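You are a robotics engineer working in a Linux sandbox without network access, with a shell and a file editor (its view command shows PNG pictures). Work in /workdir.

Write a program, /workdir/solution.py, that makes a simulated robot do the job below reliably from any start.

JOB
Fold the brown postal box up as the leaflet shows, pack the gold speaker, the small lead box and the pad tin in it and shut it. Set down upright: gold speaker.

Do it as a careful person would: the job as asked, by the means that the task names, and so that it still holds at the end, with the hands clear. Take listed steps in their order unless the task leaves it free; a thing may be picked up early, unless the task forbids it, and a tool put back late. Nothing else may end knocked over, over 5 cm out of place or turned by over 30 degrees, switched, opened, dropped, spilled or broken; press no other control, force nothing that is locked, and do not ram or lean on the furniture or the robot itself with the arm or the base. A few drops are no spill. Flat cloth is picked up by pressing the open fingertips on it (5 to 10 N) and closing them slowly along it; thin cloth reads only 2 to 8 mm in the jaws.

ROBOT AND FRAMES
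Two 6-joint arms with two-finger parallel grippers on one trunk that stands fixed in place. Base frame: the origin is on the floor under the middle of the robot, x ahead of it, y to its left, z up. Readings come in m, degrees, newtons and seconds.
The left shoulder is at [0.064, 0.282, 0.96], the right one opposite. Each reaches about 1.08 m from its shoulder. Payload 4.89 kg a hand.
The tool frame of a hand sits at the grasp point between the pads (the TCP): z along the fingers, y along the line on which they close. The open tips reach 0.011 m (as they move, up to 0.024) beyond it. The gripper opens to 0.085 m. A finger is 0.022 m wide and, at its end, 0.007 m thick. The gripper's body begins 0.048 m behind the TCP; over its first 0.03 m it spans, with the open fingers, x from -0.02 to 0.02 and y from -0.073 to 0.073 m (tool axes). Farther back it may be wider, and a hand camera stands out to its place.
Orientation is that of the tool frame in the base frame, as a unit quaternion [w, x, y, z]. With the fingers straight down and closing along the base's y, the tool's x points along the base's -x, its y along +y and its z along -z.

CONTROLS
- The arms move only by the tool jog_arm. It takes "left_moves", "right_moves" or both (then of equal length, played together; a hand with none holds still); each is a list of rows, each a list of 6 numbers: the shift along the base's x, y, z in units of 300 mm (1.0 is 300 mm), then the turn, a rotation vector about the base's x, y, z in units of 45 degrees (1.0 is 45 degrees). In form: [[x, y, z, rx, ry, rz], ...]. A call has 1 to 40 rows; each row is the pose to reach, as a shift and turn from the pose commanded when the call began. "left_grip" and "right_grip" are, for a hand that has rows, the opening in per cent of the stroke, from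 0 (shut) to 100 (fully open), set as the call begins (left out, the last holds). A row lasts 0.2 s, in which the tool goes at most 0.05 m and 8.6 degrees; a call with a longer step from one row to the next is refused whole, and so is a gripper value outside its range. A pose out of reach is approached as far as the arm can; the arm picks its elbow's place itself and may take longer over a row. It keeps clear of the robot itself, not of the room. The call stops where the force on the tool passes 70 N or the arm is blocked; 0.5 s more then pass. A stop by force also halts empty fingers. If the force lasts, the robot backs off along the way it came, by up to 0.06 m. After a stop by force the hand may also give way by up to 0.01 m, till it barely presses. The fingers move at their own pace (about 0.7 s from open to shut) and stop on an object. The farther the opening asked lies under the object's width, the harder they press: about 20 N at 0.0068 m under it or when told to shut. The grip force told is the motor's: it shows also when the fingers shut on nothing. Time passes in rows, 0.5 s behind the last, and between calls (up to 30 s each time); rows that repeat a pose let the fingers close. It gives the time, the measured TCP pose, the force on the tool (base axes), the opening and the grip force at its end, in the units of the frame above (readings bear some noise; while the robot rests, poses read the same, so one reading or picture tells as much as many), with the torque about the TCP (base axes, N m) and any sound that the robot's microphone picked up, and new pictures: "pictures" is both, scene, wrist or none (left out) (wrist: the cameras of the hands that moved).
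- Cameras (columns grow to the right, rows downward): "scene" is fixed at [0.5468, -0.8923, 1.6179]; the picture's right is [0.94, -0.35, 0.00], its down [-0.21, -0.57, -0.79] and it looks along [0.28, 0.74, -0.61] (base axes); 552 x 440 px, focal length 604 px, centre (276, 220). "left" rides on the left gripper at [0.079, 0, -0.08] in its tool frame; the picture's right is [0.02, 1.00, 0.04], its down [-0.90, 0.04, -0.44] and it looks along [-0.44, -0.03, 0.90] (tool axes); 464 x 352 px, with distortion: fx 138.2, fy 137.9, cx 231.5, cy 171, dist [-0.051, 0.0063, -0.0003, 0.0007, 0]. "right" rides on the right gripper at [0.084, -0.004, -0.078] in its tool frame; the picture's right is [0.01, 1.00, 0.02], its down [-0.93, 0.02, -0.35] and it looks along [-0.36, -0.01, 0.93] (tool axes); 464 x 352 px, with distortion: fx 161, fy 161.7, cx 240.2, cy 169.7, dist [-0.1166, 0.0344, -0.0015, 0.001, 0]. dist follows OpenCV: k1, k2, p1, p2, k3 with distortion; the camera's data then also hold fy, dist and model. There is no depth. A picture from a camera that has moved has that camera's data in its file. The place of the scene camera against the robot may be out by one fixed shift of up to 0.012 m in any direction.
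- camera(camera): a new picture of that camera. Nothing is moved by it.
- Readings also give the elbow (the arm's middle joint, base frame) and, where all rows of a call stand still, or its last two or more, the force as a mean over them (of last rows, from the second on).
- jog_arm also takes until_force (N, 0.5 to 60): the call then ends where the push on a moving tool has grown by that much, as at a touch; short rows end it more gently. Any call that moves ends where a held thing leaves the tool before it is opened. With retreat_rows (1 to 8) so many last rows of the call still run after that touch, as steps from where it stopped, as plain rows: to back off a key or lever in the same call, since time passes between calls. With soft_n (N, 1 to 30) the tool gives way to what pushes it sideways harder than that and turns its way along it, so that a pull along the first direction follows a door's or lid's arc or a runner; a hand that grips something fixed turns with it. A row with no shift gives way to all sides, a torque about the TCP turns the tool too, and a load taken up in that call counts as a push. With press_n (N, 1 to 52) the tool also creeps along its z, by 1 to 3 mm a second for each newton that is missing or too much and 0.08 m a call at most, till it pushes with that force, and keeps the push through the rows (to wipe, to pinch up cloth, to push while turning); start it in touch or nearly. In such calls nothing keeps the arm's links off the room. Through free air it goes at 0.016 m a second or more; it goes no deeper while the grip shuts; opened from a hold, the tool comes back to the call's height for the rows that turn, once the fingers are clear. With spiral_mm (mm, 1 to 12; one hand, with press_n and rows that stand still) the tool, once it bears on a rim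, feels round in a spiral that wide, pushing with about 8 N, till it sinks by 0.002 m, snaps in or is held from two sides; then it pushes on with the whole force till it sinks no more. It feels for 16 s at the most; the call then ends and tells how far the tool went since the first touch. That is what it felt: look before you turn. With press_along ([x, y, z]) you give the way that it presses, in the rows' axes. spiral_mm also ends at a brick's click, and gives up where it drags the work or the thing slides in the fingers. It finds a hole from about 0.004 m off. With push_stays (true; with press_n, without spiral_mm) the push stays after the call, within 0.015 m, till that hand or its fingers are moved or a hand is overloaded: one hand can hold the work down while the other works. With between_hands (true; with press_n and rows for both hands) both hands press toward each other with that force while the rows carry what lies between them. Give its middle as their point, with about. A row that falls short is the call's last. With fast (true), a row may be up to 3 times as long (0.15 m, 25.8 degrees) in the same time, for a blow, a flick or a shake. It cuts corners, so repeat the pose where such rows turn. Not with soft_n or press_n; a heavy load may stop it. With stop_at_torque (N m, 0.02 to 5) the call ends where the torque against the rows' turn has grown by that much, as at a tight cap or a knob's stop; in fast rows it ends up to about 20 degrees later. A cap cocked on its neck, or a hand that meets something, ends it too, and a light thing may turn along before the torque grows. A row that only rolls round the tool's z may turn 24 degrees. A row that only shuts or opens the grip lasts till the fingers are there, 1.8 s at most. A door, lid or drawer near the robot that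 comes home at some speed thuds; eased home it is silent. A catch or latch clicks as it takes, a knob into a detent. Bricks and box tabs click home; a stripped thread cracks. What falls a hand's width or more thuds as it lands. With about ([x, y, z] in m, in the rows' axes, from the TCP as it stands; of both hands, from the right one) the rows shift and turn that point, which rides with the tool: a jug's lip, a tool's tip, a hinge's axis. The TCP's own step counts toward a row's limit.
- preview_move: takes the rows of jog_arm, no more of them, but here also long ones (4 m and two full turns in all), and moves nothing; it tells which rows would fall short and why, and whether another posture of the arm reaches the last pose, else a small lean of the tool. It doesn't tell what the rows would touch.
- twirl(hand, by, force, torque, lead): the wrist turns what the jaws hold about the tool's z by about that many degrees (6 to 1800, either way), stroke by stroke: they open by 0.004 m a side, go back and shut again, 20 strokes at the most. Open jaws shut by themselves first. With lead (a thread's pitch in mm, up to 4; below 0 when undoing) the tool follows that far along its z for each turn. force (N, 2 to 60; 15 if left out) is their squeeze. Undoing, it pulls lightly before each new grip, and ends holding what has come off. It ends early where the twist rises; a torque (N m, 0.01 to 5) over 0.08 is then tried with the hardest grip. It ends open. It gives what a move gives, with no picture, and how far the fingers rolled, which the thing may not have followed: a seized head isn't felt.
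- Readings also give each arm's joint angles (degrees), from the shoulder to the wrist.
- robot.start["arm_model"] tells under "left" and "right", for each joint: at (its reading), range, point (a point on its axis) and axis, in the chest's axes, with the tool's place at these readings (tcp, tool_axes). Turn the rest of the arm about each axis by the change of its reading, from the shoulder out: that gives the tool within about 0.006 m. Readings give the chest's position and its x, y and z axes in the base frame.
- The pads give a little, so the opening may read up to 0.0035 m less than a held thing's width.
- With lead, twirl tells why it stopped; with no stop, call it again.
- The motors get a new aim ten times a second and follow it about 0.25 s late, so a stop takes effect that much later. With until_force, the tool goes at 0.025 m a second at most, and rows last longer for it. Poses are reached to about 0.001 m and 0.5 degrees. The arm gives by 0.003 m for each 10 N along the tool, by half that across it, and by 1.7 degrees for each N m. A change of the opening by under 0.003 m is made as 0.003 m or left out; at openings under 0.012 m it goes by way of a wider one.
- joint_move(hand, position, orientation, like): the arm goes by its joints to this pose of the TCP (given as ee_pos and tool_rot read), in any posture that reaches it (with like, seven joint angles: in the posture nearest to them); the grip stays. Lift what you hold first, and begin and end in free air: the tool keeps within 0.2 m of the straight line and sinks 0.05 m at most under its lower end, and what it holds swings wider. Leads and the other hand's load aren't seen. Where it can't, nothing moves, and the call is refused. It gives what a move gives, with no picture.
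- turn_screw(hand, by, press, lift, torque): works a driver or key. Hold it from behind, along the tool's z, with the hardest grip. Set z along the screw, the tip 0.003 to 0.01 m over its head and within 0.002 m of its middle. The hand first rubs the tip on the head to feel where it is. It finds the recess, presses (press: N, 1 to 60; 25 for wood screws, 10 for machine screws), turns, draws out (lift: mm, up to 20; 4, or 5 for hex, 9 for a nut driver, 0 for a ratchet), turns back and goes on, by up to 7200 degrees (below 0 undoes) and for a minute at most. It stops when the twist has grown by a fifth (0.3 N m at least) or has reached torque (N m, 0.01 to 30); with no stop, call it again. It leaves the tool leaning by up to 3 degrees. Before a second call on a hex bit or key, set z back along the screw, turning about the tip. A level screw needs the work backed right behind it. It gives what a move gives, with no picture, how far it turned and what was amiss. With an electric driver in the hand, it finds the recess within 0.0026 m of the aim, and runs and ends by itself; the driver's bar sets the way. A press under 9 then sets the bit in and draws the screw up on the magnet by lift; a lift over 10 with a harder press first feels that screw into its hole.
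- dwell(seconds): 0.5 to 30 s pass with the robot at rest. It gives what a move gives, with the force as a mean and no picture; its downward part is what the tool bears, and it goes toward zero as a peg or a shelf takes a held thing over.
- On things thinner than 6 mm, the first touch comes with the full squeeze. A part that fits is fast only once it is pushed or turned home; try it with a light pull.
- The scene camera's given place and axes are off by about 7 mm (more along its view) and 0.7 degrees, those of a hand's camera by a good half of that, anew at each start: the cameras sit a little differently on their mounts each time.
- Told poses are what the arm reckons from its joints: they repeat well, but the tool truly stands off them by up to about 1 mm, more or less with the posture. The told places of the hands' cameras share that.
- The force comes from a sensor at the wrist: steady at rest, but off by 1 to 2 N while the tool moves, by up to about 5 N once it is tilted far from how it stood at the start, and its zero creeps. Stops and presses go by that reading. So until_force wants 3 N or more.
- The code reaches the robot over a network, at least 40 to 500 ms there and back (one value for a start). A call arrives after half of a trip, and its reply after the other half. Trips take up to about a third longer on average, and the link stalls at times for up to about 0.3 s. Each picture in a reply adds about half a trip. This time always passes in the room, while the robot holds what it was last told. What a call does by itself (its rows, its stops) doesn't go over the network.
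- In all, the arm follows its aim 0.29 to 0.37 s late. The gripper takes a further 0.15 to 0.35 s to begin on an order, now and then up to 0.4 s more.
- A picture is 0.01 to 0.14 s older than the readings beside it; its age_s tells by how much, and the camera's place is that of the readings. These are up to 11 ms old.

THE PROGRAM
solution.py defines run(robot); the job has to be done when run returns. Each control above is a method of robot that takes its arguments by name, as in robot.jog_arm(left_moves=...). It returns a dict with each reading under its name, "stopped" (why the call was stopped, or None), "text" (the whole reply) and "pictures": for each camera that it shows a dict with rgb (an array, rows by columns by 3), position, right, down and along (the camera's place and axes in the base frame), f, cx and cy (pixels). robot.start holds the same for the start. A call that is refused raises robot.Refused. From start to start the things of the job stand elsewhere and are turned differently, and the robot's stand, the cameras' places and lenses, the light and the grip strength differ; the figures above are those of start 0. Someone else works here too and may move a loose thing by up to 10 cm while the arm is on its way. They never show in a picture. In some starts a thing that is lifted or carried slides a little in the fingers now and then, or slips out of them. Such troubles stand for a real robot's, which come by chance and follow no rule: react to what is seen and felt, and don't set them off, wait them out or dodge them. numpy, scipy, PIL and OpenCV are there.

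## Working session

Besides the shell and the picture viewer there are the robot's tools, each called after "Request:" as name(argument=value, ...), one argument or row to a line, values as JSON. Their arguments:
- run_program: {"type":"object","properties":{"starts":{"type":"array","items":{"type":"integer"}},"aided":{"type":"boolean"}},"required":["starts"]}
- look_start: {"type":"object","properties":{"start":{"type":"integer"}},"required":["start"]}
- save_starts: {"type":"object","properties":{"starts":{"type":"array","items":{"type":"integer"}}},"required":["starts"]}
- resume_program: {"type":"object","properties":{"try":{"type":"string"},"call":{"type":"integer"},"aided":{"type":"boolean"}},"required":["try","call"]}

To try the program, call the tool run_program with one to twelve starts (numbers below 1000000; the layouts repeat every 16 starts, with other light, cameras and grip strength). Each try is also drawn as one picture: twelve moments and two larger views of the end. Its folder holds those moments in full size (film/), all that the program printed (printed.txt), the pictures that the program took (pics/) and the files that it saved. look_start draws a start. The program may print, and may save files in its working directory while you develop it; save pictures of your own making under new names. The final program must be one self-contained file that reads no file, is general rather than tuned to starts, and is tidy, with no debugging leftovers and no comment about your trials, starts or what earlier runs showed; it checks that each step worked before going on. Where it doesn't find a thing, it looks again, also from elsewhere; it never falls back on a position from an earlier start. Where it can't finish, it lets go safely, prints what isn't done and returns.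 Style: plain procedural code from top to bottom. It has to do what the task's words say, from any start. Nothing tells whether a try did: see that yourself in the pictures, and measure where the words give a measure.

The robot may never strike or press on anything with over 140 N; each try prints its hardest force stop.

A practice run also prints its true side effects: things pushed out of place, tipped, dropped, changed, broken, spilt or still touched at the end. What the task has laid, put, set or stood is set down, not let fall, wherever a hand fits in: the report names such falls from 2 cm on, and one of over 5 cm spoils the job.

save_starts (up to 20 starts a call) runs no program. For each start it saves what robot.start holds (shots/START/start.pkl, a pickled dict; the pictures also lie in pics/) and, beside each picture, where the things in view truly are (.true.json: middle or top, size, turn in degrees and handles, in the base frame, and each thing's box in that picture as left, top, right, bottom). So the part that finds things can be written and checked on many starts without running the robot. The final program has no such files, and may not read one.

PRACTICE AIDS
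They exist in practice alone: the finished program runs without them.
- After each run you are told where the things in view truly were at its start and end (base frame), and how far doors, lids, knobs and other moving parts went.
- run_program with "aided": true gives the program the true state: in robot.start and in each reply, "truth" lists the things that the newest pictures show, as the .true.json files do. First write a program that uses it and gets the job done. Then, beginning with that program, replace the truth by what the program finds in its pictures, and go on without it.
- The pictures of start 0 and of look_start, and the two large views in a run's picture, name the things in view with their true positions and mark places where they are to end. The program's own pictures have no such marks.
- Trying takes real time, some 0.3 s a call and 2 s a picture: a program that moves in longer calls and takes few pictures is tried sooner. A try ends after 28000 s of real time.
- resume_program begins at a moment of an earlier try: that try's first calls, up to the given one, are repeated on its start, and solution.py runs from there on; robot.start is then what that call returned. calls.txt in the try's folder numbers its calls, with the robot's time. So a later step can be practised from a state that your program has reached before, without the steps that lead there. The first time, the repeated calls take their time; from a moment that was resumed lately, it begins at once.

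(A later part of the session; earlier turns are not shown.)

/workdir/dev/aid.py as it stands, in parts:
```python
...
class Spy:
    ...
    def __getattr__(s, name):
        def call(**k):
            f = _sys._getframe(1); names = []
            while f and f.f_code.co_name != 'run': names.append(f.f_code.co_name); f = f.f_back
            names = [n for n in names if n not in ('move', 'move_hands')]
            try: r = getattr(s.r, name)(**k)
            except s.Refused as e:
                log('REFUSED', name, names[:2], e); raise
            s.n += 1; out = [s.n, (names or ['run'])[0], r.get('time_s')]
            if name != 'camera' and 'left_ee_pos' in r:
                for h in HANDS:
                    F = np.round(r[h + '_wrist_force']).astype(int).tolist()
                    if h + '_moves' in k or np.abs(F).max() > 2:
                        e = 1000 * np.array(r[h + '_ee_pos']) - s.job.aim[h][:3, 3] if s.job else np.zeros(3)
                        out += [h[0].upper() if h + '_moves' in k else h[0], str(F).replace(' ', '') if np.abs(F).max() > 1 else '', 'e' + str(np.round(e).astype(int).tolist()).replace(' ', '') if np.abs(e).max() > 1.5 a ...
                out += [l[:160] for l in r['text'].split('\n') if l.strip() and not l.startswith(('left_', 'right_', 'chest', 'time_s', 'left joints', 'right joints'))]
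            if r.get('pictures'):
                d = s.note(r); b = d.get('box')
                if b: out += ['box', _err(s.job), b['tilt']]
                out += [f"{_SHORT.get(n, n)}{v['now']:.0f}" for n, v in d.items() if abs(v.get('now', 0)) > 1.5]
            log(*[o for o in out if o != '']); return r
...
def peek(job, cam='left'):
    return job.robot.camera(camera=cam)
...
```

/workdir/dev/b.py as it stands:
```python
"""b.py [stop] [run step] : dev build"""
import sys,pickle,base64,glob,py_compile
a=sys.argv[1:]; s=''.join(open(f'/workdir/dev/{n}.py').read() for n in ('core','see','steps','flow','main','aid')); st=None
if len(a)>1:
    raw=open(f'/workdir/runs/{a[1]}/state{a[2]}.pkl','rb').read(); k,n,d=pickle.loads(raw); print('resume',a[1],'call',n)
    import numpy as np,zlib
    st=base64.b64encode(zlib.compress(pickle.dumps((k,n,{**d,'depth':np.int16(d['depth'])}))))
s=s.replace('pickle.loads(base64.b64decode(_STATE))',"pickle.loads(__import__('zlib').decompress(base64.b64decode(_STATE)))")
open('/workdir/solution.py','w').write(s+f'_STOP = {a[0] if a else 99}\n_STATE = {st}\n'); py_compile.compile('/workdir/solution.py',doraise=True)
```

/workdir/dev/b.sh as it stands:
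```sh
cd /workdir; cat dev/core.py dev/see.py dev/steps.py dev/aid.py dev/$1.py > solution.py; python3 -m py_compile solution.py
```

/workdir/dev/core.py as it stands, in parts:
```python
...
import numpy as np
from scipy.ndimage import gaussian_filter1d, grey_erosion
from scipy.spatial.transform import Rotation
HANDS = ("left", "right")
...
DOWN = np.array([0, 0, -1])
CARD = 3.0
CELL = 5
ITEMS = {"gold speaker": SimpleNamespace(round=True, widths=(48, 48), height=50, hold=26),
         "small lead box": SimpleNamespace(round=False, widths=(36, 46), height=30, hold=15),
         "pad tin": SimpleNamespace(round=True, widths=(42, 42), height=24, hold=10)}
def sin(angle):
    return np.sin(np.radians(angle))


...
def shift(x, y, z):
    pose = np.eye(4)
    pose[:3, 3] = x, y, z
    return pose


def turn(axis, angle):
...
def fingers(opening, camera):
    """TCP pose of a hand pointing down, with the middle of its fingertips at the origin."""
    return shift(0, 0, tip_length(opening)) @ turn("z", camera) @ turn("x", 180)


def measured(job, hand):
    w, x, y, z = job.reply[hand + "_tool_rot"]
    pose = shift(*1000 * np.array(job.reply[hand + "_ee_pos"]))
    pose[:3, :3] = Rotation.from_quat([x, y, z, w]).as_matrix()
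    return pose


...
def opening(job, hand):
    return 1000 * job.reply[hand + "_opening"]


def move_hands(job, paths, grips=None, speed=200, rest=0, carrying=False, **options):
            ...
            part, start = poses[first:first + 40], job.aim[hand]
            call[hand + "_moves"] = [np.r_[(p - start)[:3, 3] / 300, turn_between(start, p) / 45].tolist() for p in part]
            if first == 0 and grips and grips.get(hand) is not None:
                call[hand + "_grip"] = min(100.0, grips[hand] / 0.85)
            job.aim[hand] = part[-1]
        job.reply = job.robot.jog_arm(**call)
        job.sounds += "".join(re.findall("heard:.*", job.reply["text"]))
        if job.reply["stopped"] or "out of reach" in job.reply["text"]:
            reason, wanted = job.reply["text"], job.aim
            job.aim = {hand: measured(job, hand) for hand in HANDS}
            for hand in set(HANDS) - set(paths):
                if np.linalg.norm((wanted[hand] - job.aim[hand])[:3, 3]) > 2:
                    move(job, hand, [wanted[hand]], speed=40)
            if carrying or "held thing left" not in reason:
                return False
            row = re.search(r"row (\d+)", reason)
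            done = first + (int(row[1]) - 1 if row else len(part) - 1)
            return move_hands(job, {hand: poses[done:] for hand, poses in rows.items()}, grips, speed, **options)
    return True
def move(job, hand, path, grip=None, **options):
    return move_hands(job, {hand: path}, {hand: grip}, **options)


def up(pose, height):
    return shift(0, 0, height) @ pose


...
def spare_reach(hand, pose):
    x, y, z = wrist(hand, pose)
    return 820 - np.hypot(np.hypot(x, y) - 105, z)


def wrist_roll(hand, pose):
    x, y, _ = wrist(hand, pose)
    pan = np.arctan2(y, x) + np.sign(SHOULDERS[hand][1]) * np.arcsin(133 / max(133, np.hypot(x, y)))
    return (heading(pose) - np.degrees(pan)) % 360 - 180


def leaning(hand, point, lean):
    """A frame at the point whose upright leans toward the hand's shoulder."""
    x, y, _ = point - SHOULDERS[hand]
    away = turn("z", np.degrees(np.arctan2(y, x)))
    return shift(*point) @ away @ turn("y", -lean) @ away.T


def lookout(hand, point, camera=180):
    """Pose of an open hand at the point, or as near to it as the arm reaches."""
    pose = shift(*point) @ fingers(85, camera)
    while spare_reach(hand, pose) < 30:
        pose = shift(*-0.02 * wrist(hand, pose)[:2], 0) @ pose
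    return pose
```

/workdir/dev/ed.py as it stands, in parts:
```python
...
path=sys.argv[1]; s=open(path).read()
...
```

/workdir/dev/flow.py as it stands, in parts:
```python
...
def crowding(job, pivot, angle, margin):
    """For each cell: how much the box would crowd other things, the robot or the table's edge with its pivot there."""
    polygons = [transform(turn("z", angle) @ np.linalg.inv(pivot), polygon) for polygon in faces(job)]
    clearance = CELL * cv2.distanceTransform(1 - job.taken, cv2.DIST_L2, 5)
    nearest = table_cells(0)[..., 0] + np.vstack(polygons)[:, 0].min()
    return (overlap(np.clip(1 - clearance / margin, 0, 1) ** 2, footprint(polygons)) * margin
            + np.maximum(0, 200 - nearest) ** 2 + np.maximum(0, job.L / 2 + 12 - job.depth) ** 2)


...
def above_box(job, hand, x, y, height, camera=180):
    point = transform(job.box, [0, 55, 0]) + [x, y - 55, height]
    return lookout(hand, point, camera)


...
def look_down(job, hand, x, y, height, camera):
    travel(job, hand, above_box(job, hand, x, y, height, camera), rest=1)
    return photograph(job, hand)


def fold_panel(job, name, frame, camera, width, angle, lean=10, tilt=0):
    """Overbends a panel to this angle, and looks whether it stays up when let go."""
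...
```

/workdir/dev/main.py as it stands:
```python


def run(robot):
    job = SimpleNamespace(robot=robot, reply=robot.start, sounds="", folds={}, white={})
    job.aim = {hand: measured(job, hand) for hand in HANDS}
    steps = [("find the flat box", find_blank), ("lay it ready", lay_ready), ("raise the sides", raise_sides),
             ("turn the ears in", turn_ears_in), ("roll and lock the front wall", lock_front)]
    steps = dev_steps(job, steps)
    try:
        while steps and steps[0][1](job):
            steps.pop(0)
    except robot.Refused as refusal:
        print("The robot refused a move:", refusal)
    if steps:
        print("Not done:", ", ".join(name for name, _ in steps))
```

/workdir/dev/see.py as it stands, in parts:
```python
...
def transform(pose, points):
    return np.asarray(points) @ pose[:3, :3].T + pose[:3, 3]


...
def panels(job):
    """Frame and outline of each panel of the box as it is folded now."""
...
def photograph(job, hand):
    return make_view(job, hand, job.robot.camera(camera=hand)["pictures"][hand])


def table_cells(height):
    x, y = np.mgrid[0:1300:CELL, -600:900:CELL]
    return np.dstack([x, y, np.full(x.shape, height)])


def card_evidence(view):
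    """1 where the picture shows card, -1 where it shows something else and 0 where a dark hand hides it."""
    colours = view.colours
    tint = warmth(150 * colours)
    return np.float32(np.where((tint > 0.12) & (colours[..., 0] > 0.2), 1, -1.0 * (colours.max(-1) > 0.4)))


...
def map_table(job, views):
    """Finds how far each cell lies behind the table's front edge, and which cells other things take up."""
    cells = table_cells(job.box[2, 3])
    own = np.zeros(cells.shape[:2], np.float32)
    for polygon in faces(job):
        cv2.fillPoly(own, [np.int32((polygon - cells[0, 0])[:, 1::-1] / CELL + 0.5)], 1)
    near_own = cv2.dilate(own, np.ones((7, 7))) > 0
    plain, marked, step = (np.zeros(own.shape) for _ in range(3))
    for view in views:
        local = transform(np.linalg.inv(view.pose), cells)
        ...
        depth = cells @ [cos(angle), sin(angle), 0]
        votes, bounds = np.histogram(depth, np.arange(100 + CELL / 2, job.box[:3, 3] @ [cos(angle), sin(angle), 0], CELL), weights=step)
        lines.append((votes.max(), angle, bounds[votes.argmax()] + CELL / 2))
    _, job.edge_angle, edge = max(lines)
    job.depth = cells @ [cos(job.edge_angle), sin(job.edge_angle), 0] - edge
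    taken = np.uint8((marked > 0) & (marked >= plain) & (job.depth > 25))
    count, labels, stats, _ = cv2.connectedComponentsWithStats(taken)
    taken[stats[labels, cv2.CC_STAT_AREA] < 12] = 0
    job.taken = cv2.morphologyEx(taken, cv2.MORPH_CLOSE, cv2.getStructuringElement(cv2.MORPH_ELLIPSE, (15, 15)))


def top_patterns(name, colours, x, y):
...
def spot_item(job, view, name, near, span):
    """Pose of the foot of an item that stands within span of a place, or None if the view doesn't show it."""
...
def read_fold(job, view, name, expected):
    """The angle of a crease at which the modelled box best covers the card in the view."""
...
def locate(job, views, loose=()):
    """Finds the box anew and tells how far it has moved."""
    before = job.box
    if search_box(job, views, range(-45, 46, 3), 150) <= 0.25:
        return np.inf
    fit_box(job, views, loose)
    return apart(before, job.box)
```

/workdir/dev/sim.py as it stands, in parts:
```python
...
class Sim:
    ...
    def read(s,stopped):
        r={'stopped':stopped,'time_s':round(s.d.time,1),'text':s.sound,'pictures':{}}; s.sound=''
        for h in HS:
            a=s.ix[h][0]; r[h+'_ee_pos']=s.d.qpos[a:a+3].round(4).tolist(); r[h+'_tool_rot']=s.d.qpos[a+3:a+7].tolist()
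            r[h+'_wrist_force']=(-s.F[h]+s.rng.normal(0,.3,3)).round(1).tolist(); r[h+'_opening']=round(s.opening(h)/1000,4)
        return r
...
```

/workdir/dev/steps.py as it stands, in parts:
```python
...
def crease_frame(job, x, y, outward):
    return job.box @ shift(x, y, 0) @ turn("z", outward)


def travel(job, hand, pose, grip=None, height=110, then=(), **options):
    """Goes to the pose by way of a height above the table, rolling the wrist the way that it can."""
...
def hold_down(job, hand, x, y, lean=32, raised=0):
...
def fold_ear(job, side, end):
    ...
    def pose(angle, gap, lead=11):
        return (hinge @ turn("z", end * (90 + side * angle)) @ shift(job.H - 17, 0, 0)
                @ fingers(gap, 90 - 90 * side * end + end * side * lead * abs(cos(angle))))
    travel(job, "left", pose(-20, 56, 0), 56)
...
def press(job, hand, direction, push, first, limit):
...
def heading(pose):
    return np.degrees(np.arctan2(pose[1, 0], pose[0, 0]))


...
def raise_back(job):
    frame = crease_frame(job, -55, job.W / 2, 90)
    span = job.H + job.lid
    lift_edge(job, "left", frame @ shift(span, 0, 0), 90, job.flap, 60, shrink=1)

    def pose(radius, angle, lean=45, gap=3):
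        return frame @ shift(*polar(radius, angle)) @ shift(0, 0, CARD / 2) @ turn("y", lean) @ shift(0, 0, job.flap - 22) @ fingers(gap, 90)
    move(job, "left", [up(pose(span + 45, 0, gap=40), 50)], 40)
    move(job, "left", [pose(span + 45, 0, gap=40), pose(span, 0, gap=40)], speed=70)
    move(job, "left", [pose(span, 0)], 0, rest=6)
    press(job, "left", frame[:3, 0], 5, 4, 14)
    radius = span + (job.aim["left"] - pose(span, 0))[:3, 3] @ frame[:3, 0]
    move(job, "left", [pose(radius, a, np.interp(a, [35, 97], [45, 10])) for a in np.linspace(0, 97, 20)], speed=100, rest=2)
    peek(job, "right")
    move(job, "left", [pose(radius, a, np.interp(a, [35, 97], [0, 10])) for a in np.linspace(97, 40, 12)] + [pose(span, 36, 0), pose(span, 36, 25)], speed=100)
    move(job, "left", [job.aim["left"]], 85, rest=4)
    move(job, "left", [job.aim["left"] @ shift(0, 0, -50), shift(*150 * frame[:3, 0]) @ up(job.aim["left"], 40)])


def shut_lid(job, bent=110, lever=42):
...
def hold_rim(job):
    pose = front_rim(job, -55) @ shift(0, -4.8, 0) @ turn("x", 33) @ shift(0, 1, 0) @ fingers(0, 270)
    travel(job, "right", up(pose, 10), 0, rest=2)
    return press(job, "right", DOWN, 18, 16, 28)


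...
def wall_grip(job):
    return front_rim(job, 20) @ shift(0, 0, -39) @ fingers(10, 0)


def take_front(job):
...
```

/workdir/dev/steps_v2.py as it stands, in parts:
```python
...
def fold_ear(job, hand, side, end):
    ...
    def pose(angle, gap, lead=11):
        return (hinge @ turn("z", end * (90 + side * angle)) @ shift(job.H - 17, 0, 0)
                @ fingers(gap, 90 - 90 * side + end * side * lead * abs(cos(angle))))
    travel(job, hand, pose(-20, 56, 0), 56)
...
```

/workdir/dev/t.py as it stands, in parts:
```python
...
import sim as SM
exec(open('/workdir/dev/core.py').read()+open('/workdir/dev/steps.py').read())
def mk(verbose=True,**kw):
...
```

Request:
run_program(
  starts=[0,7,14],
  aided=true,
)

```text
start 0: the program ran to its end; ended at 303 s after 140 calls; force stops 1, the hardest at 76 N; side effects: post box is still touched; post box inner is still touched; picture: runs/036_start0/film.png
truly, at the start (base frame, m): brown postal box middle [0.802, 0.245, 0.74], turned -25.0 degrees; gold speaker middle [0.851, -0.245, 0.768], turned 43.0 degrees; brown postal box inside top [0.803, 0.247, 0.741], turned -25.0 degrees; small lead box middle [0.845, -0.144, 0.758], turned -14.0 degrees; pad tin middle [0.846, -0.035, 0.755], turned 138.0 degrees; brown postal box left front ear middle [0.651, 0.217, 0.74], turned to -0.0 degrees (shut 90.0, open 0.0); brown postal box left side middle [0.689, 0.298, 0.74], turned to -0.0 degrees (shut 90.0, open 0.0); brown postal box left back ear middle [0.727, 0.38, 0.74], turned to 0.0 degrees (shut 90.0, open 0.0); brown postal box front wall middle [0.762, 0.16, 0.74], turned to -0.0 degrees (shut 90.0, open 0.0); brown postal box wall top middle [0.748, 0.129, 0.74], turned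 to 0.0 degrees (shut 90.0, open 0.0); brown postal box inner wall middle [0.734, 0.099, 0.74], turned to 0.0 degrees (shut 90.0, open 0.0); brown postal box left lid wing middle [0.779, 0.462, 0.74], turned to 0.0 degrees (shut 90.0, open 0.0); brown postal box back wall middle [0.842, 0.331, 0.74], turned to -0.0 degrees (shut 90.0, open 0.0); brown postal box lid middle [0.88, 0.412, 0.74], turned to -0.0 degrees (shut 90.0, open 0.0)
truly, at the end (base frame, m): brown postal box middle [0.749, 0.254, 0.74], turned -3.0 degrees; gold speaker middle [0.851, -0.245, 0.768], turned 43.0 degrees; small lead box middle [0.845, -0.144, 0.758], turned -14.0 degrees; pad tin middle [0.846, -0.035, 0.755], turned 138.0 degrees; brown postal box wall top middle [0.747, 0.206, 0.802], turned to 37.6 degrees (shut 90.0, open 0.0); brown postal box back wall middle [0.754, 0.348, 0.74], turned to 0.0 degrees (shut 90.0, open 0.0); brown postal box inner wall middle [0.748, 0.238, 0.807], turned to 33.9 degrees (shut 90.0, open 0.0); brown postal box front wall middle [0.746, 0.197, 0.77], turned to 102.1 degrees (shut 90.0, open 0.0); brown postal box left back ear middle [0.676, 0.323, 0.778], turned to 82.2 degrees (shut 90.0, open 0.0); brown postal box right back ear middle [0.829, 0.315, 0.778], turned to 81.6 degrees (shut 90.0, open 0.0); brown postal box right front ear middle [0.833, 0.211, 0.775], turned to 139.8 degrees (shut 90.0, open 0.0); brown postal box right side middle [0.853, 0.249, 0.769], turned to 71.9 degrees (shut 90.0, open 0.0); brown postal box left side middle [0.645, 0.26, 0.769], turned to 71.9 degrees (shut 90.0, open 0.0); brown postal box left front ear middle [0.661, 0.22, 0.775], turned to 139.8 degrees (shut 90.0, open 0.0); brown postal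 box lid middle [0.759, 0.438, 0.74], turned to -0.0 degrees (shut 90.0, open 0.0); brown postal box left lid wing middle [0.647, 0.446, 0.74], turned to 0.0 degrees (shut 90.0, open 0.0)
truly, parts that move: brown postal box left front ear turns from 90 (shut) to 0 (open) degrees: -0 at the start, -63.4 to 139.8 on the way, 139.8 at the end; brown postal box left side turns from 90 (shut) to 0 (open) degrees: -0 at the start, -0.1 to 156.6 on the way, 71.9 at the end; brown postal box left back ear turns from 90 (shut) to 0 (open) degrees: 0 at the start, -63.1 to 154.2 on the way, 82.2 at the end; brown postal box front wall turns from 90 (shut) to 0 (open) degrees: -0 at the start, -1.1 to 102.3 on the way, 102.1 at the end; brown postal box wall top turns from 90 (shut) to 0 (open) degrees: 0 at the start, 0 to 37.6 on the way, 37.6 at the end; brown postal box inner wall turns from 90 (shut) to 0 (open) degrees: 0 at the start, 0 to 33.9 on the way, 33.9 at the end; brown postal box left lid wing turns from 90 (shut) to 0 (open) degrees: 0 at the start, 0 to 0 on the way, 0 at the end; brown postal box back wall turns from 90 (shut) to 0 (open) degrees: -0 at the start, -0.2 to 0.4 on the way, 0 at the end
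Not done: roll and lock the front wall, end

start 7: the program ran to its end; ended at 138 s after 97 calls; force stops 0; side effects: none; picture: runs/036_start7/film.png
truly, at the start (base frame, m): brown postal box middle [0.567, 0.203, 0.734], turned -160.0 degrees; gold speaker middle [0.42, -0.053, 0.762], turned 83.0 degrees; brown postal box inside top [0.568, 0.202, 0.736], turned -160.0 degrees; small lead box middle [0.419, -0.131, 0.752], turned -157.0 degrees; pad tin middle [0.476, -0.195, 0.75], turned -88.0 degrees; brown postal box left front ear middle [0.651, 0.336, 0.734], turned to -0.0 degrees (shut 90.0, open 0.0); brown postal box lid flap middle [0.667, -0.07, 0.734], turned to -0.0 degrees (shut 90.0, open 0.0); brown postal box left side middle [0.684, 0.246, 0.734], turned to -0.0 degrees (shut 90.0, open 0.0); order tray middle [0.442, -0.134, 0.739], turned 24.0 degrees; brown postal box right lid wing middle [0.532, -0.025, 0.734], turned to 0.0 degrees (shut 90.0, open 0.0); brown postal box front wall middle [0.532, 0.299, 0.734], turned to -0.0 degrees (shut 90.0, open 0.0); brown postal box wall top middle [0.521, 0.332, 0.734], turned to 0.0 degrees (shut 90.0, open 0.0); brown postal box inner wall middle [0.509, 0.364, 0.734], turned to 0.0 degrees (shut 90.0, open 0.0); brown postal box lid middle [0.636, 0.017, 0.734], turned to -0.0 degrees (shut 90.0, open 0.0); brown postal box left back ear middle [0.717, 0.155, 0.734], turned to 0.0 degrees (shut 90.0, open 0.0); spray bottle middle [0.944, -0.308, 0.868], turned 75.0 degrees
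truly, at the end (base frame, m): brown postal box middle [0.593, 0.189, 0.735], turned -4.0 degrees; gold speaker middle [0.42, -0.053, 0.762], turned 83.0 degrees; brown postal box inside top [0.593, 0.191, 0.736], turned -4.0 degrees; small lead box middle [0.419, -0.131, 0.752], turned -157.0 degrees; pad tin middle [0.476, -0.195, 0.75], turned -88.0 degrees; brown postal box lid middle [0.608, 0.387, 0.735], turned to -0.0 degrees (shut 90.0, open 0.0); brown postal box front wall middle [0.585, 0.087, 0.735], turned to 0.0 degrees (shut 90.0, open 0.0); brown postal box back wall middle [0.601, 0.291, 0.735], turned to -0.0 degrees (shut 90.0, open 0.0); brown postal box wall top middle [0.582, 0.053, 0.735], turned to -0.0 degrees (shut 90.0, open 0.0); brown postal box inner wall middle [0.58, 0.019, 0.735], turned to 0.0 degrees (shut 90.0, open 0.0); brown postal box left lid wing middle [0.497, 0.399, 0.735], turned to 0.1 degrees (shut 90.0, open 0.0); brown postal box right front ear middle [0.709, 0.084, 0.735], turned to 0.1 degrees (shut 90.0, open 0.0); brown postal box lid flap middle [0.615, 0.479, 0.735], turned to 0.1 degrees (shut 90.0, open 0.0); brown postal box right lid wing middle [0.719, 0.382, 0.735], turned to 0.1 degrees (shut 90.0, open 0.0); brown postal box right side middle [0.717, 0.18, 0.735], turned to 0.0 degrees (shut 90.0, open 0.0); brown postal box left back ear middle [0.476, 0.295, 0.735], turned to 0.0 degrees (shut 90.0, open 0.0)
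truly, parts that move: brown postal box left front ear turns from 90 (shut) to 0 (open) degrees: -0 at the start, -0 to 0.1 on the way, 0 at the end; brown postal box lid flap turns from 90 (shut) to 0 (open) degrees: -0 at the start, -0 to 0.1 on the way, 0.1 at the end; brown postal box left side turns from 90 (shut) to 0 (open) degrees: -0 at the start, -0 to -0 on the way, 0 at the end; brown postal box right lid wing turns from 90 (shut) to 0 (open) degrees: 0 at the start, 0 to 0.1 on the way, 0.1 at the end; brown postal box front wall turns from 90 (shut) to 0 (open) degrees: -0 at the start, -0 to -0 on the way, 0 at the end; brown postal box wall top turns from 90 (shut) to 0 (open) degrees: 0 at the start, 0 to 0 on the way, -0 at the end; brown postal box inner wall turns from 90 (shut) to 0 (open) degrees: 0 at the start, 0 to 0 on the way, 0 at the end; brown postal box lid turns from 90 (shut) to 0 (open) degrees: -0 at the start, -0 to -0 on the way, -0 at the end
Not done: lay it ready, raise the sides, turn the ears in, roll and lock the front wall, end

start 14: the program ran to its end; ended at 313 s after 153 calls; force stops 1, the hardest at 79 N; side effects: post box is still touched; post box inner is still touched; picture: runs/036_start14/film.png
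truly, at the start (base frame, m): brown postal box middle [0.379, 0.193, 0.743], turned -85.0 degrees; gold speaker middle [0.316, -0.17, 0.77], turned -6.0 degrees; brown postal box inside top [0.38, 0.193, 0.744], turned -85.0 degrees; small lead box middle [0.386, -0.154, 0.76], turned 2.0 degrees; pad tin middle [0.439, -0.115, 0.757], turned 21.0 degrees; spray bottle middle [0.877, -0.131, 0.876], turned -55.0 degrees; brown postal box left lid wing middle [0.547, 0.325, 0.743], turned to 0.0 degrees (shut 90.0, open 0.0); brown postal box lid middle [0.553, 0.207, 0.743], turned to -0.0 degrees (shut 90.0, open 0.0); brown postal box lid flap middle [0.634, 0.214, 0.743], turned to -0.0 degrees (shut 90.0, open 0.0); brown postal box left back ear middle [0.454, 0.33, 0.743], turned to 0.0 degrees (shut 90.0, open 0.0); brown postal box back wall middle [0.469, 0.2, 0.743], turned to -0.0 degrees (shut 90.0, open 0.0); postal box leaflet middle [0.865, 0.26, 0.874], turned -86.0 degrees; brown postal box left side middle [0.368, 0.323, 0.743], turned to -0.0 degrees (shut 90.0, open 0.0); brown postal box right lid wing middle [0.566, 0.09, 0.743], turned to 0.0 degrees (shut 90.0, open 0.0); order tray middle [0.383, -0.135, 0.747], turned 114.0 degrees; brown postal box right back ear middle [0.476, 0.07, 0.743], turned to 0.0 degrees (shut 90.0, open 0.0)
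truly, at the end (base frame, m): brown postal box middle [0.52, 0.212, 0.743], turned -3.0 degrees; gold speaker middle [0.316, -0.17, 0.77], turned -6.0 degrees; brown postal box inside top [0.52, 0.214, 0.744], turned -3.0 degrees; small lead box middle [0.386, -0.154, 0.76], turned 2.0 degrees; pad tin middle [0.439, -0.115, 0.757], turned 21.0 degrees; brown postal box wall top middle [0.517, 0.166, 0.804], turned to 12.9 degrees (shut 90.0, open 0.0); brown postal box inner wall middle [0.519, 0.197, 0.809], turned to 62.1 degrees (shut 90.0, open 0.0); brown postal box back wall middle [0.526, 0.302, 0.743], turned to 0.2 degrees (shut 90.0, open 0.0); brown postal box front wall middle [0.517, 0.158, 0.772], turned to 102.1 degrees (shut 90.0, open 0.0); brown postal box left back ear middle [0.437, 0.279, 0.782], turned to 81.2 degrees (shut 90.0, open 0.0); brown postal box right front ear middle [0.608, 0.172, 0.778], turned to 136.2 degrees (shut 90.0, open 0.0); brown postal box right back ear middle [0.606, 0.268, 0.78], turned to 81.8 degrees (shut 90.0, open 0.0); brown postal box right side middle [0.63, 0.206, 0.771], turned to 71.4 degrees (shut 90.0, open 0.0); brown postal box left side middle [0.407, 0.219, 0.77], turned to 64.7 degrees (shut 90.0, open 0.0); brown postal box lid middle [0.531, 0.387, 0.743], turned to -0.1 degrees (shut 90.0, open 0.0); brown postal box left front ear middle [0.424, 0.183, 0.778], turned to 137.3 degrees (shut 90.0, open 0.0)
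truly, parts that move: brown postal box left lid wing turns from 90 (shut) to 0 (open) degrees: 0 at the start, 0 to 0.1 on the way, 0.1 at the end; brown postal box lid turns from 90 (shut) to 0 (open) degrees: -0 at the start, -0.1 to 0.1 on the way, -0.1 at the end; brown postal box lid flap turns from 90 (shut) to 0 (open) degrees: -0 at the start, -0 to -0 on the way, 0 at the end; brown postal box left back ear turns from 90 (shut) to 0 (open) degrees: 0 at the start, -72.1 to 152.5 on the way, 81.2 at the end; brown postal box back wall turns from 90 (shut) to 0 (open) degrees: -0 at the start, -0.6 to 1.1 on the way, 0.2 at the end; brown postal box left side turns from 90 (shut) to 0 (open) degrees: -0 at the start, -0 to 159.3 on the way, 64.7 at the end; brown postal box right lid wing turns from 90 (shut) to 0 (open) degrees: 0 at the start, 0 to 0.1 on the way, 0.1 at the end; brown postal box right back ear turns from 90 (shut) to 0 (open) degrees: 0 at the start, -68.5 to 153 on the way, 81.8 at the end
Not done: roll and lock the front wall, end
```

```bash
cd /workdir && python3 dev/l.py 036_start14 1 | cut -c1-700; python3 dev/l.py 036_start7 1 | grep drag | cut -c1-260
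```

```text
##### 036_start14
== 1 lay it ready call 5
6 drag 14.6 L o0.0 R o0.0
7 press 16.2 L [-3,1,11] e[0,0,4]; R [-2,-3,10] e[0,0,4] > [1,1,-3,-0.3] #S 0.75 [6,-3,-3,-0.3] #F 88 [2,-2,-3,-0.1] 201.9 120.4 59.6
11 drag 25.8 L [-5,0,13] e[-1,1,4] R [-3,0,9] e[-1,1,4]; L R > [15,4,-3,13.2] #S 0.98 [2,3,-3,-1.8] #F 590 [2,-2,-3,0.0] 201.9 120.4 59.6; L o0.0 R o0.0
16 press 33.5 L [-4,0,11] e[0,0,4]; R [-2,-2,9] e[0,0,4]; R [-2,-3,11] e[0,0,5] > [2,-2,-3,0.0] #S 0.85 [2,-2,-3,0.0] #F 97 [3,-1,-3,0.5] 201.9 120.4 59.6
21 drag 39.6 L [2,-4,9] e[1,-1,4] R [-2,-3,11] e[0,0,5]; L R > [8,0,-3,5.5] #S 0.99 [3,0,-3,-0.5] #F 541 [1,-1,-3,0.0] 201.9 120.4 59.6; L o0.0 R o0.0
26 press 46.8 L [-4,-1,11] e[0,0,4]; R [-2,-2,8] e[-1,0,4] > [1,-1,-3,0.0] #S 0.85 [3,0,-3,0.0] #F 93 [2,-1,-3,0.3] 201.9 120.4 59.6
30 drag 51.0 L [4,0,9] e[1,0,4] R [-5,0,9] e[-1,1,4]; L R > [6,-1,-3,2.3] #S 0.98 [0,4,-3,-0.7] #F 563 [1,-1,-3,-0.3] 201.9 120.4 59.6
34 calibrate 57.6 L o84.8 R o85.2 > [1,-1,-3,-0.3]; L R; L; L; L; L o0.0
47 press 76.1 L [-2,1,8] e[0,0,3]
48 calibrate 78.3 L #F 2029 [1,-1,-0,-0.3] 202.3 120.3 59.6
50 hold_down 82.7 R
51 press 84.5 R [-2,-1,18] e[0,0,9]; R [-6,-4,29] e[0,0,14]
53 hold_down 87.0 R [3,4,28] e[3,2,14] > [1,-1,-0,-0.3] #S 0.88 [0,-1,-0,-0.3] #F 314 [1,-0,-0,-0.2] 202.3 120.3 59.6
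== 2 raise the sides call 54
56 press 93.4 L [-3,2,9] e[-1,0,2]
57 lift_edge 94.6 L [0,0,2]
58 press 96.2 L [-5,-2,0]; L [-7,-1,0] e[-3,1,0]
60 lift_edge 101.0 L [-9,-1,6] e[-3,0,2]; L
63 push_over 111.3 L [-4,0,11] e[-1,0,4]; L > ns85 nfe-36 nbe-36 #R (side, -1) 90
69 press 121.2 L [0,0,4] e[0,0,3]
70 lift_edge 122.4 L
71 press 124.0 L [2,-1,2]; L [6,0,0] e[2,0,1]
73 lift_edge 128.9 L [6,0,4] e[2,0,2]; L
76 push_over 139.1 L [-2,1,12] e[0,0,5]; L > [2,-1,-0,-0.3] rs84 rfe-33 rbe-33 #R (side, 1) 85
== 3 turn the ears in call 80
82 fold_ear 149.2 L o8.8; L [-11,5,4] e[-3,1,0]; L; L o3.2; L o17.9 > rbe82 rs82; L o7.2; L [3,4,-1] e[2,1,0]; L; L o2.9; L o17.9 > nbe82 ns82
98 hold_down 189.6 R
99 press 191.4 R [-5,-2,21] e[0,0,9]; R [-8,-2,30] e[0,0,13]
101 hold_down 193.8 R [0,0,29] e[3,1,13]
104 fold_ear 199.4 L o9.2
105 fold_ear 202.8 L [0,-2,-1] e[19,-59,2] left hand out of reach, approached as far as the arm can: row 13 (row 13: joint 6 at its end (1 is at the shoulder); short by 0.003 m and 5.0 degrees); R [5,1,56] e[3,1,13]
107 fold_ear 205.1 L [0,-2,0] e[-4,-14,-1] left hand out of reach, approached as far as the arm can: row 1 (row 1: joint 6 at its end (1 is at the shoulder); short by 0.004 m and 8.0 degrees)
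108 fold_ear 206.2 R [-3,1,6] e[4,1,14] stops so far: 1, the hardest at 79 N stopped in row 2 (right hand): the force on the tool passed its limit at 79 N (the readings are from after the stop); the commanded pose is now the measured one
109 fold_ear 207.9 L [-2,0,-1] e[-3,-12,-1] o2.9 left hand out of reach, approached as far as the arm can: row 1 (row 1: joint 6 at its end (1 is at the shoulder); short by 0.003 m and 6.0 degrees) stops so far: 1, the hardest at 79 N
110 fold_ear 209.6 L e[-2,-9,-1] o17.9 left hand out of reach, approached as far as the arm can: row 1 (row 1: joint 6 at its end (1 is at the shoulder); short by 0.004 m and 7.0 degrees) stops so far: 1, the hardest at 79 N > [1,-3,-0,-0.3] nfe59 ns87; L o9.2 stops so far: 1, the hardest at 79 N
115 fold_ear 225.4 L e[-28,-35,4] left hand out of reach, approached as far as the arm can: row 18 (row 18: joint 6 at its end (1 is at the shoulder); short by 0.006 m and 8.0 degrees) stops so far: 1, the hardest at 79 N
116 fold_ear 226.4 L e[-1,7,1] left hand out of reach, approached as far as the arm can: row 1 (row 1: joint 6 at its end (1 is at the shoulder); short by 0.006 m and 8.0 degrees) stops so far: 1, the hardest at 79 N; L [-2,0,4] o3.2 stops so far: 1, the hardest at 79 N; L o17.9 stops so far: 1, the hardest at 79 N > [-0,-2,-0,-0.3] rfe73 rs84 nfe32 ns82
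122 push_over 240.7 L stops so far: 1, the hardest at 79 N; L stops so far: 1, the hardest at 79 N; L [-2,0,-1] stops so far: 1, the hardest at 79 N; L stops so far: 1, the hardest at 79 N > [-4,-1,-0,1.7] ns87 rfe47
131 hold_down 261.6 L [-2,0,-2] stops so far: 1, the hardest at 79 N
132 press 263.4 L [-8,-3,32] e[0,0,10] stops so far: 1, the hardest at 79 N
133 hold_down 264.4 L [0,0,30] e[3,1,10] stops so far: 1, the hardest at 79 N
== 4 roll and lock the front wall call 133 #S 0.82 [5,-1,-0,1.7] #F 204 [2,1,-0,0.4] 202.3 120.3 59.6 86,86,82,80,81,80
138 press 276.8 R [-2,-2,10] e[0,-1,2] stops so far: 1, the hardest at 79 N
139 lift_edge 278.0 R [-1,-2,8] stops so far: 1, the hardest at 79 N
140 press 279.6 R [1,-4,8] e[1,-2,0] stops so far: 1, the hardest at 79 N; R [-1,-8,8] e[1,-3,0] stops so far: 1, the hardest at 79 N
142 lift_edge 284.4 R [0,-13,8] e[1,-5,0] stops so far: 1, the hardest at 79 N; R e[0,0,-2] stops so far: 1, the hardest at 79 N; R [0,-2,4] stops so far: 1, the hardest at 79 N; R [-1,-1,-2] e[0,0,-3] stops so far: 1, the hardest at 79 N; R e[0,0,-2] stops so far: 1, the hardest at 79 N
147 roll_front 297.6 R e[0,0,-2] o58.4 stops so far: 1, the hardest at 79 N; R [2,2,10] e[0,0,3] stops so far: 1, the hardest at 79 N; R [0,7,19] e[1,3,8] o52.4 stops so far: 1, the hardest at 79 N; R [-2,12,29] e[1,6,15] o47.2 stops so far: 1, the hardest at 79 N; R [-4,20,41] e[1,10,22] o42.8 stops so far: 1, the hardest at 79 N; R [-7,17,56] e[1,11,30] o44.5 stops so far: 1, the hardest at 79 N > [2,0,-0,-0.6] t13 i62 f102 rfe136 rs71 ns65 nfe137
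6 drag 13.9 L o0.0 R o0.0
13 drag 27.0 L [3,1,8] e[1,1,3] R [-5,-4,11] e[0,-1,3]; L R > [-34,-27,1,39.2] #S 0.95 [-1,5,1,0.2] #F 574 [2,2,1,0.4] 186.4 141.3 62.1; L o0.0 R o0.0
24 drag 44.2 L [3,3,9] e[0,2,3] R [-5,-1,9] e[0,0,3]; L R > [7,-20,1,22.5] #S 0.92 [-4,5,1,-1.5] #F 505 [1,1,1,-0.3] 186.4 141.3 62.1; L o0.0 R o0.0
36 drag 64.0 L [-2,4,10] e[-1,2,4] R [-4,3,10] e[-1,2,5]; L R > [33,-16,1,31.9] #S 0.97 [-3,1,1,-1.1] #F 590 [2,2,1,-0.3] 186.4 141.3 62.1; L o0.0 R o0.0
48 drag 79.5 L [3,3,9] e[1,2,3] R [-5,2,11] e[-1,1,5]; L R > [12,-10,1,18.0] #S 0.98 [3,5,1,-0.0] #F 623 [1,1,1,0.0] 186.4 141.3 62.1; L o0.0 R o0.0
59 drag 93.2 L [4,2,8] e[2,2,4] R [1,3,8] e[1,1,3]; L R > [12,-1,1,12.0] #S 0.96 [2,0,1,0.0] #F 607 [2,2,1,0.4] 186.4 141.3 62.1; L o0.0 R o0.0
70 drag 107.0 L [5,0,11] e[2,1,4] R [3,2,7] e[2,1,4]; L R > [10,-0,1,8.0] #S 0.96 [6,1,1,2.0] #F 619 [2,1,1,0.5] 186.4 141.3 62.1; L o0.0 R o0.0
82 drag 121.2 L [5,1,8] e[2,1,3] R [-6,0,12] e[-1,1,5]; L R > [7,-0,1,6.0] #S 0.97 [3,1,1,-0.0] #F 617 [2,1,1,0.6] 186.4 141.3 62.1; L o0.0 R o0.0
94 drag 135.4 L [7,1,10] e[2,1,4] R [-6,-1,10] e[-1,1,5]; L R > [6,-0,1,3.8] #S 0.96 [-3,6,1,-2.2] #F 609 [1,1,1,-0.2] 186.4 141.3 62.1
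```

```bash
cd /workdir
python3 - <<'P'
s=open('dev/steps.py').read()
s=s.replace('90 - 90 * side * end + end','90 - 90 * side + end')
open('dev/steps.py','w').write(s)
s=open('dev/core.py').read()
s=s.replace('''            reason, wanted = job.reply["text"], job.aim
            job.aim = {hand: measured(job, hand) for hand in HANDS}
''','''            reason, wanted = job.reply["text"], dict(job.aim)
            job.aim.update({hand: measured(job, hand) for hand in (HANDS if job.reply["stopped"] else paths)})
''')
open('dev/core.py','w').write(s)
s=open('dev/see.py').read()
s=s.replace('''    job.taken = cv2.morphologyEx(taken, cv2.MORPH_CLOSE, cv2.getStructuringElement(cv2.MORPH_ELLIPSE, (15, 15)))
''','''    taken = cv2.morphologyEx(taken, cv2.MORPH_CLOSE, cv2.getStructuringElement(cv2.MORPH_ELLIPSE, (15, 15)))
    job.clearance = CELL * cv2.distanceTransform(1 - taken, cv2.DIST_L2, 5)
''').replace("and which cells other things take up","and how far from other things")
s=s.replace('''def card_evidence''','''def read_map(cells, points):
    return map_coordinates(cells, np.moveaxis((points - table_cells(0)[0, 0])[..., :2] / CELL, -1, 0), order=1)


def card_evidence''')
open('dev/see.py','w').write(s)
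s=open('dev/flow.py').read()
s=s.replace('''    clearance = CELL * cv2.distanceTransform(1 - job.taken, cv2.DIST_L2, 5)
''','').replace('1 - clearance / margin','1 - job.clearance / margin').replace('job.L / 2 + 12 - job.depth','job.L / 2 + 6 - job.depth')
open('dev/flow.py','w').write(s)
s=open('dev/aid.py').read().replace("'left joints', 'right joints'))","'left joints', 'right joints', 'stops so far'))")
open('dev/aid.py','w').write(s)
s=open('dev/b.py').read().replace("'depth':np.int16(d['depth'])","'depth':np.int16(d['depth']),'clearance':np.int16(d['clearance'])")
open('dev/b.py','w').write(s)
s=open('dev/main.py').read().replace('lock_front)]','''lock_front),
             ("raise the back wall", crease_back), ("fold the lid's wings and flap", fold_lid_edges),
             ("pack the items", pack), ("shut the lid", close_box)]''')
open('dev/main.py','w').write(s)
P
sed -i 's/gaussian_filter1d, grey_erosion/gaussian_filter1d, grey_erosion, map_coordinates/' dev/core.py
python3 dev/ed.py dev/steps.py <<'P'
def slide_box(): DELETE
def hold_lid(): DELETE
P
python3 - <<'P'
s=open('/workdir/dev/steps.py').read()
s=s.replace('''    press(job, "left", frame[:3, 0], 5, 4, 14)
''','''    if opening(job, "left") < 1.5:
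        return False
    press(job, "left", frame[:3, 0], 5, 4, 14)
''').replace('''shift(*150 * frame[:3, 0]) @ up(job.aim["left"], 40)])
''','''shift(*150 * frame[:3, 0]) @ up(job.aim["left"], 40)])
    return True
''')
open('/workdir/dev/steps.py','w').write(s)
P
python3 dev/ed.py dev/flow.py <<'P'
def drag(job, pivot, path):
    """Presses a fingertip of each hand on an outer panel of the flat box and takes it along the path."""
    motions = [pose @ np.linalg.inv(pivot) for pose in [pivot] + path]
    spots = [transform(frame, [*outline.mean(0) * [0.75, 1], CARD / 2]) for name, (frame, outline) in panels(job).items()
             if name in ("inner", "flap") or name[0] in ("ear", "wing")]
    tracks = np.array([transform(motion, spots) for motion in motions])
    unfit = np.maximum(0, 35 - read_map(job.depth, tracks)) + np.maximum(0, abs(tracks[..., 0] - 570) - 250)
    tips = {}
    for hand, side in zip(HANDS, (1, -1)):
        outward = side * (tracks[..., 1] - tracks[..., 1].mean(1, keepdims=True))
        spot = spots[(outward - 5 * unfit).min(0).argmax()]
        for lean in range(0, 40, 5):
            tips[hand] = up(leaning(hand, spot, lean) @ fingers(0, 180 - heading(motions[-1]) / 2), 12 + 12 * sin(lean))
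            if min(spare_reach(hand, up(motion @ tips[hand], 110)) for motion in motions) > 15:
                break
    move_hands(job, {hand: [up(tips[hand], 110), tips[hand]] for hand in HANDS}, dict.fromkeys(HANDS, 0), rest=2)
    pressed = all(press(job, hand, DOWN, 9, 13, 30) for hand in HANDS)
    if pressed and locate(job, [photograph(job, hand) for hand in HANDS]) < 20:
        move_hands(job, {hand: [motion @ job.aim[hand] for motion in motions] for hand in HANDS}, speed=80, rest=1)
        job.box = motions[-1] @ job.box
    move_hands(job, {hand: [up(job.aim[hand], 80), above_box(job, hand, 0, y, 200)] for hand, y in zip(HANDS, (170, -70))},
               rest=1)
def draw_near(job):
    """Holds the box by its front wall and slides it to the right, as far as the right hand needs that to reach the lid."""
    move(job, "right", [wall_grip(job)], 0, rest=4)
    ahead = [[x, -job.W / 2 - y, 0] for x, y in ((-job.L / 2, 10), (20, 62), (job.L / 2, 10))]
    while (spare_reach("right", job.box @ shift(0, job.W / 2 + job.H + 20, 0) @ turn("x", 25) @ fingers(0, 180)) < 35
           and read_map(job.clearance, transform(job.box, ahead)).min() > 20):
        job.box = shift(0, -5, 0) @ job.box
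    move(job, "right", [wall_grip(job), up(wall_grip(job), -4)], speed=100)
def crease_back(job):
    draw_near(job)
    done = raise_back(job) or raise_back(job)
    peek(job)
    return done
def fold_lid_edges(job):
    move(job, "right", [wall_grip(job)], 40, rest=4)
    peek(job)
    if not hold_down(job, "right", 0, job.W / 2 + job.H + 20, 25, raised=60):
        return False
    peek(job)
    for side in -1, 1:
        frame = crease_frame(job, side * (job.L / 2 - 5), job.W / 2 + job.H + 0.67 * job.lid, 90 - 90 * side)
        if not fold_panel(job, ("wing", side), frame, 90 * side, job.flap, 180, 6, -14 * side):
            return False
    return fold_panel(job, "flap", crease_frame(job, -45, job.W / 2 + job.H + job.lid, 90), 90, job.flap, 103, 30)
def find_items(job, name, last):
    """Looks for an item where it was last, then over the rest of the table; gives the feet of all items seen with it."""
    edge = -read_map(job.depth, np.zeros((1, 3)))[0]
    for x, y in last + [(edge + depth, y) for depth in (220, 360) for y in (-150, -330, 30, 200)]:
        travel(job, "right", lookout("right", [x + 30, y, job.box[2, 3] + 190]), 85, rest=1)
        view = photograph(job, "right")
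        feet = {other: spot_item(job, view, other, [x, y], 230) for other in ITEMS}
        if feet[name] is not None:
            return {other: foot for other, foot in feet.items() if foot is not None}
    return {}
def choose_grip(name, feet):
    """The grip on an item that is within reach and keeps the fingers off its neighbours: foot, hold, width and lean."""
    item, options = ITEMS[name], []
    for angle in range(0, 360, 10 if item.round else 90):
        foot, width = feet[name] @ turn("z", angle), item.widths[angle % 180 == 0]
        corners = transform(foot, [[x, y * (width / 2 + 24), 0] for x in (-12, 12) for y in (-1, -0.6, 0.6, 1)])
        room = min([45] + [np.linalg.norm(corners - feet[other][:3, 3], axis=1).min() for other in feet if other != name])
        for lean in 0, 8, 16, 24:
            hold = shift(0, 0, item.hold + 8 + 9 * sin(lean)) @ turn("y", -lean) @ shift(0, 0, -8) @ fingers(width, 0)
            roll = abs(wrist_roll("right", foot @ hold))
            score = (room + 3 * min(15, spare_reach("right", up(foot @ hold, 70))) - 0.2 * lean - 0.3 * width
                     - 0.02 * roll - 5 * max(0, roll - 162))
            options.append((score, foot, hold, width, lean))
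    return max(options, key=lambda option: option[0])[1:]
def pick(job, name, feet):
    """Takes an item off the table; gives the hand's pose against its foot and the hand's lean, or None."""
    for _ in range(3):
        foot, hold, width, lean = choose_grip(name, feet)
        travel(job, "right", foot @ shift(-40, 0, 70) @ hold, 85, rest=1)
        feet[name] = spot_item(job, photograph(job, "right"), name, foot[:3, 3], 70)
        if feet[name] is None:
            return None
        if np.linalg.norm((feet[name] - foot)[:3, 3]) < 15:
            break
    foot, hold, width, lean = choose_grip(name, feet)
    travel(job, "right", up(foot @ hold, 65 - ITEMS[name].hold), width + 22, height=60, rest=1)
    if not move(job, "right", [foot @ hold], until_force=8):
        return None
    move(job, "right", [foot @ hold], 0, rest=6)
    return (hold, lean) if abs(opening(job, "right") - width) < 8 else None
def place(job, name, hold, lean):
    """Carries the item in the right hand to its place in the box, sets it down and looks whether it stands there."""
    x, y = {"gold speaker": (job.L / 2 - 44, -3), "small lead box": (44 - job.L / 2, 0), "pad tin": (0, job.W / 2 - 42)}[name]
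    slot = shift(x, y, CARD) @ turn("z", 0 if lean and x >= 0 else 180) @ hold
    width = opening(job, "right")
    for _ in range(3):
        if not travel(job, "right", up(job.box @ slot, job.H + 15), height=job.H + 18 + ITEMS[name].hold, rest=1, carrying=True):
            return False
        before = job.box
        if locate(job, [photograph(job, hand) for hand in HANDS], ["back"]) < 7:
            job.box = before
            break
    if not move(job, "right", [up(job.box @ slot, 8)], until_force=6, carrying=True) and opening(job, "right") < width - 5:
        return False
    press(job, "right", DOWN, 3.5, 6, 16)
    move(job, "right", [up(job.aim["right"], 1)], width + 8, rest=4)
    move(job, "right", [up(job.box @ slot, job.H + 15)], speed=100)
    move(job, "right", [up(job.box @ slot, job.H + 40) @ shift(-50, 0, 0)], 85, rest=2)
    target = transform(job.box, [x, y, 0])
    foot = spot_item(job, photograph(job, "right"), name, target, 70)
    return foot is not None and np.linalg.norm(foot[:2, 3] - target[:2]) < 14
def pack(job):
    travel(job, "left", above_box(job, "left", 0, 290, 260), 85)
    peek(job)
    take_front(job)
    peek(job)
    move(job, "right", [wall_grip(job)], 40, rest=4)
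    view = look_down(job, "right", 60, 0, 170, 180)
    read_fold(job, view, "back", 35)
    locate(job, [view, photograph(job, "left")], ["back", "lid", "flap", ("wing", -1), ("wing", 1), ("side", -1), ("side", 1)])
    for name in ITEMS:
        last = []
        for _ in range(4):
            feet = find_items(job, name, last)
            grip = feet and pick(job, name, feet)
            if grip and place(job, name, *grip):
                break
            last = [job.aim["right"][:2, 3]]
        else:
            return False
    return True
def close_box(job):
    if not hold_rim(job):
        return False
    shut_lid(job)
    move_hands(job, {hand: [up(job.aim[hand], 80), above_box(job, hand, 0, y, 200)] for hand, y in zip(HANDS, (170, -170))}, rest=1)
    peek(job); peek(job, "right")
    return True
P
python3 dev/b.py
```

```text
(no output)
```

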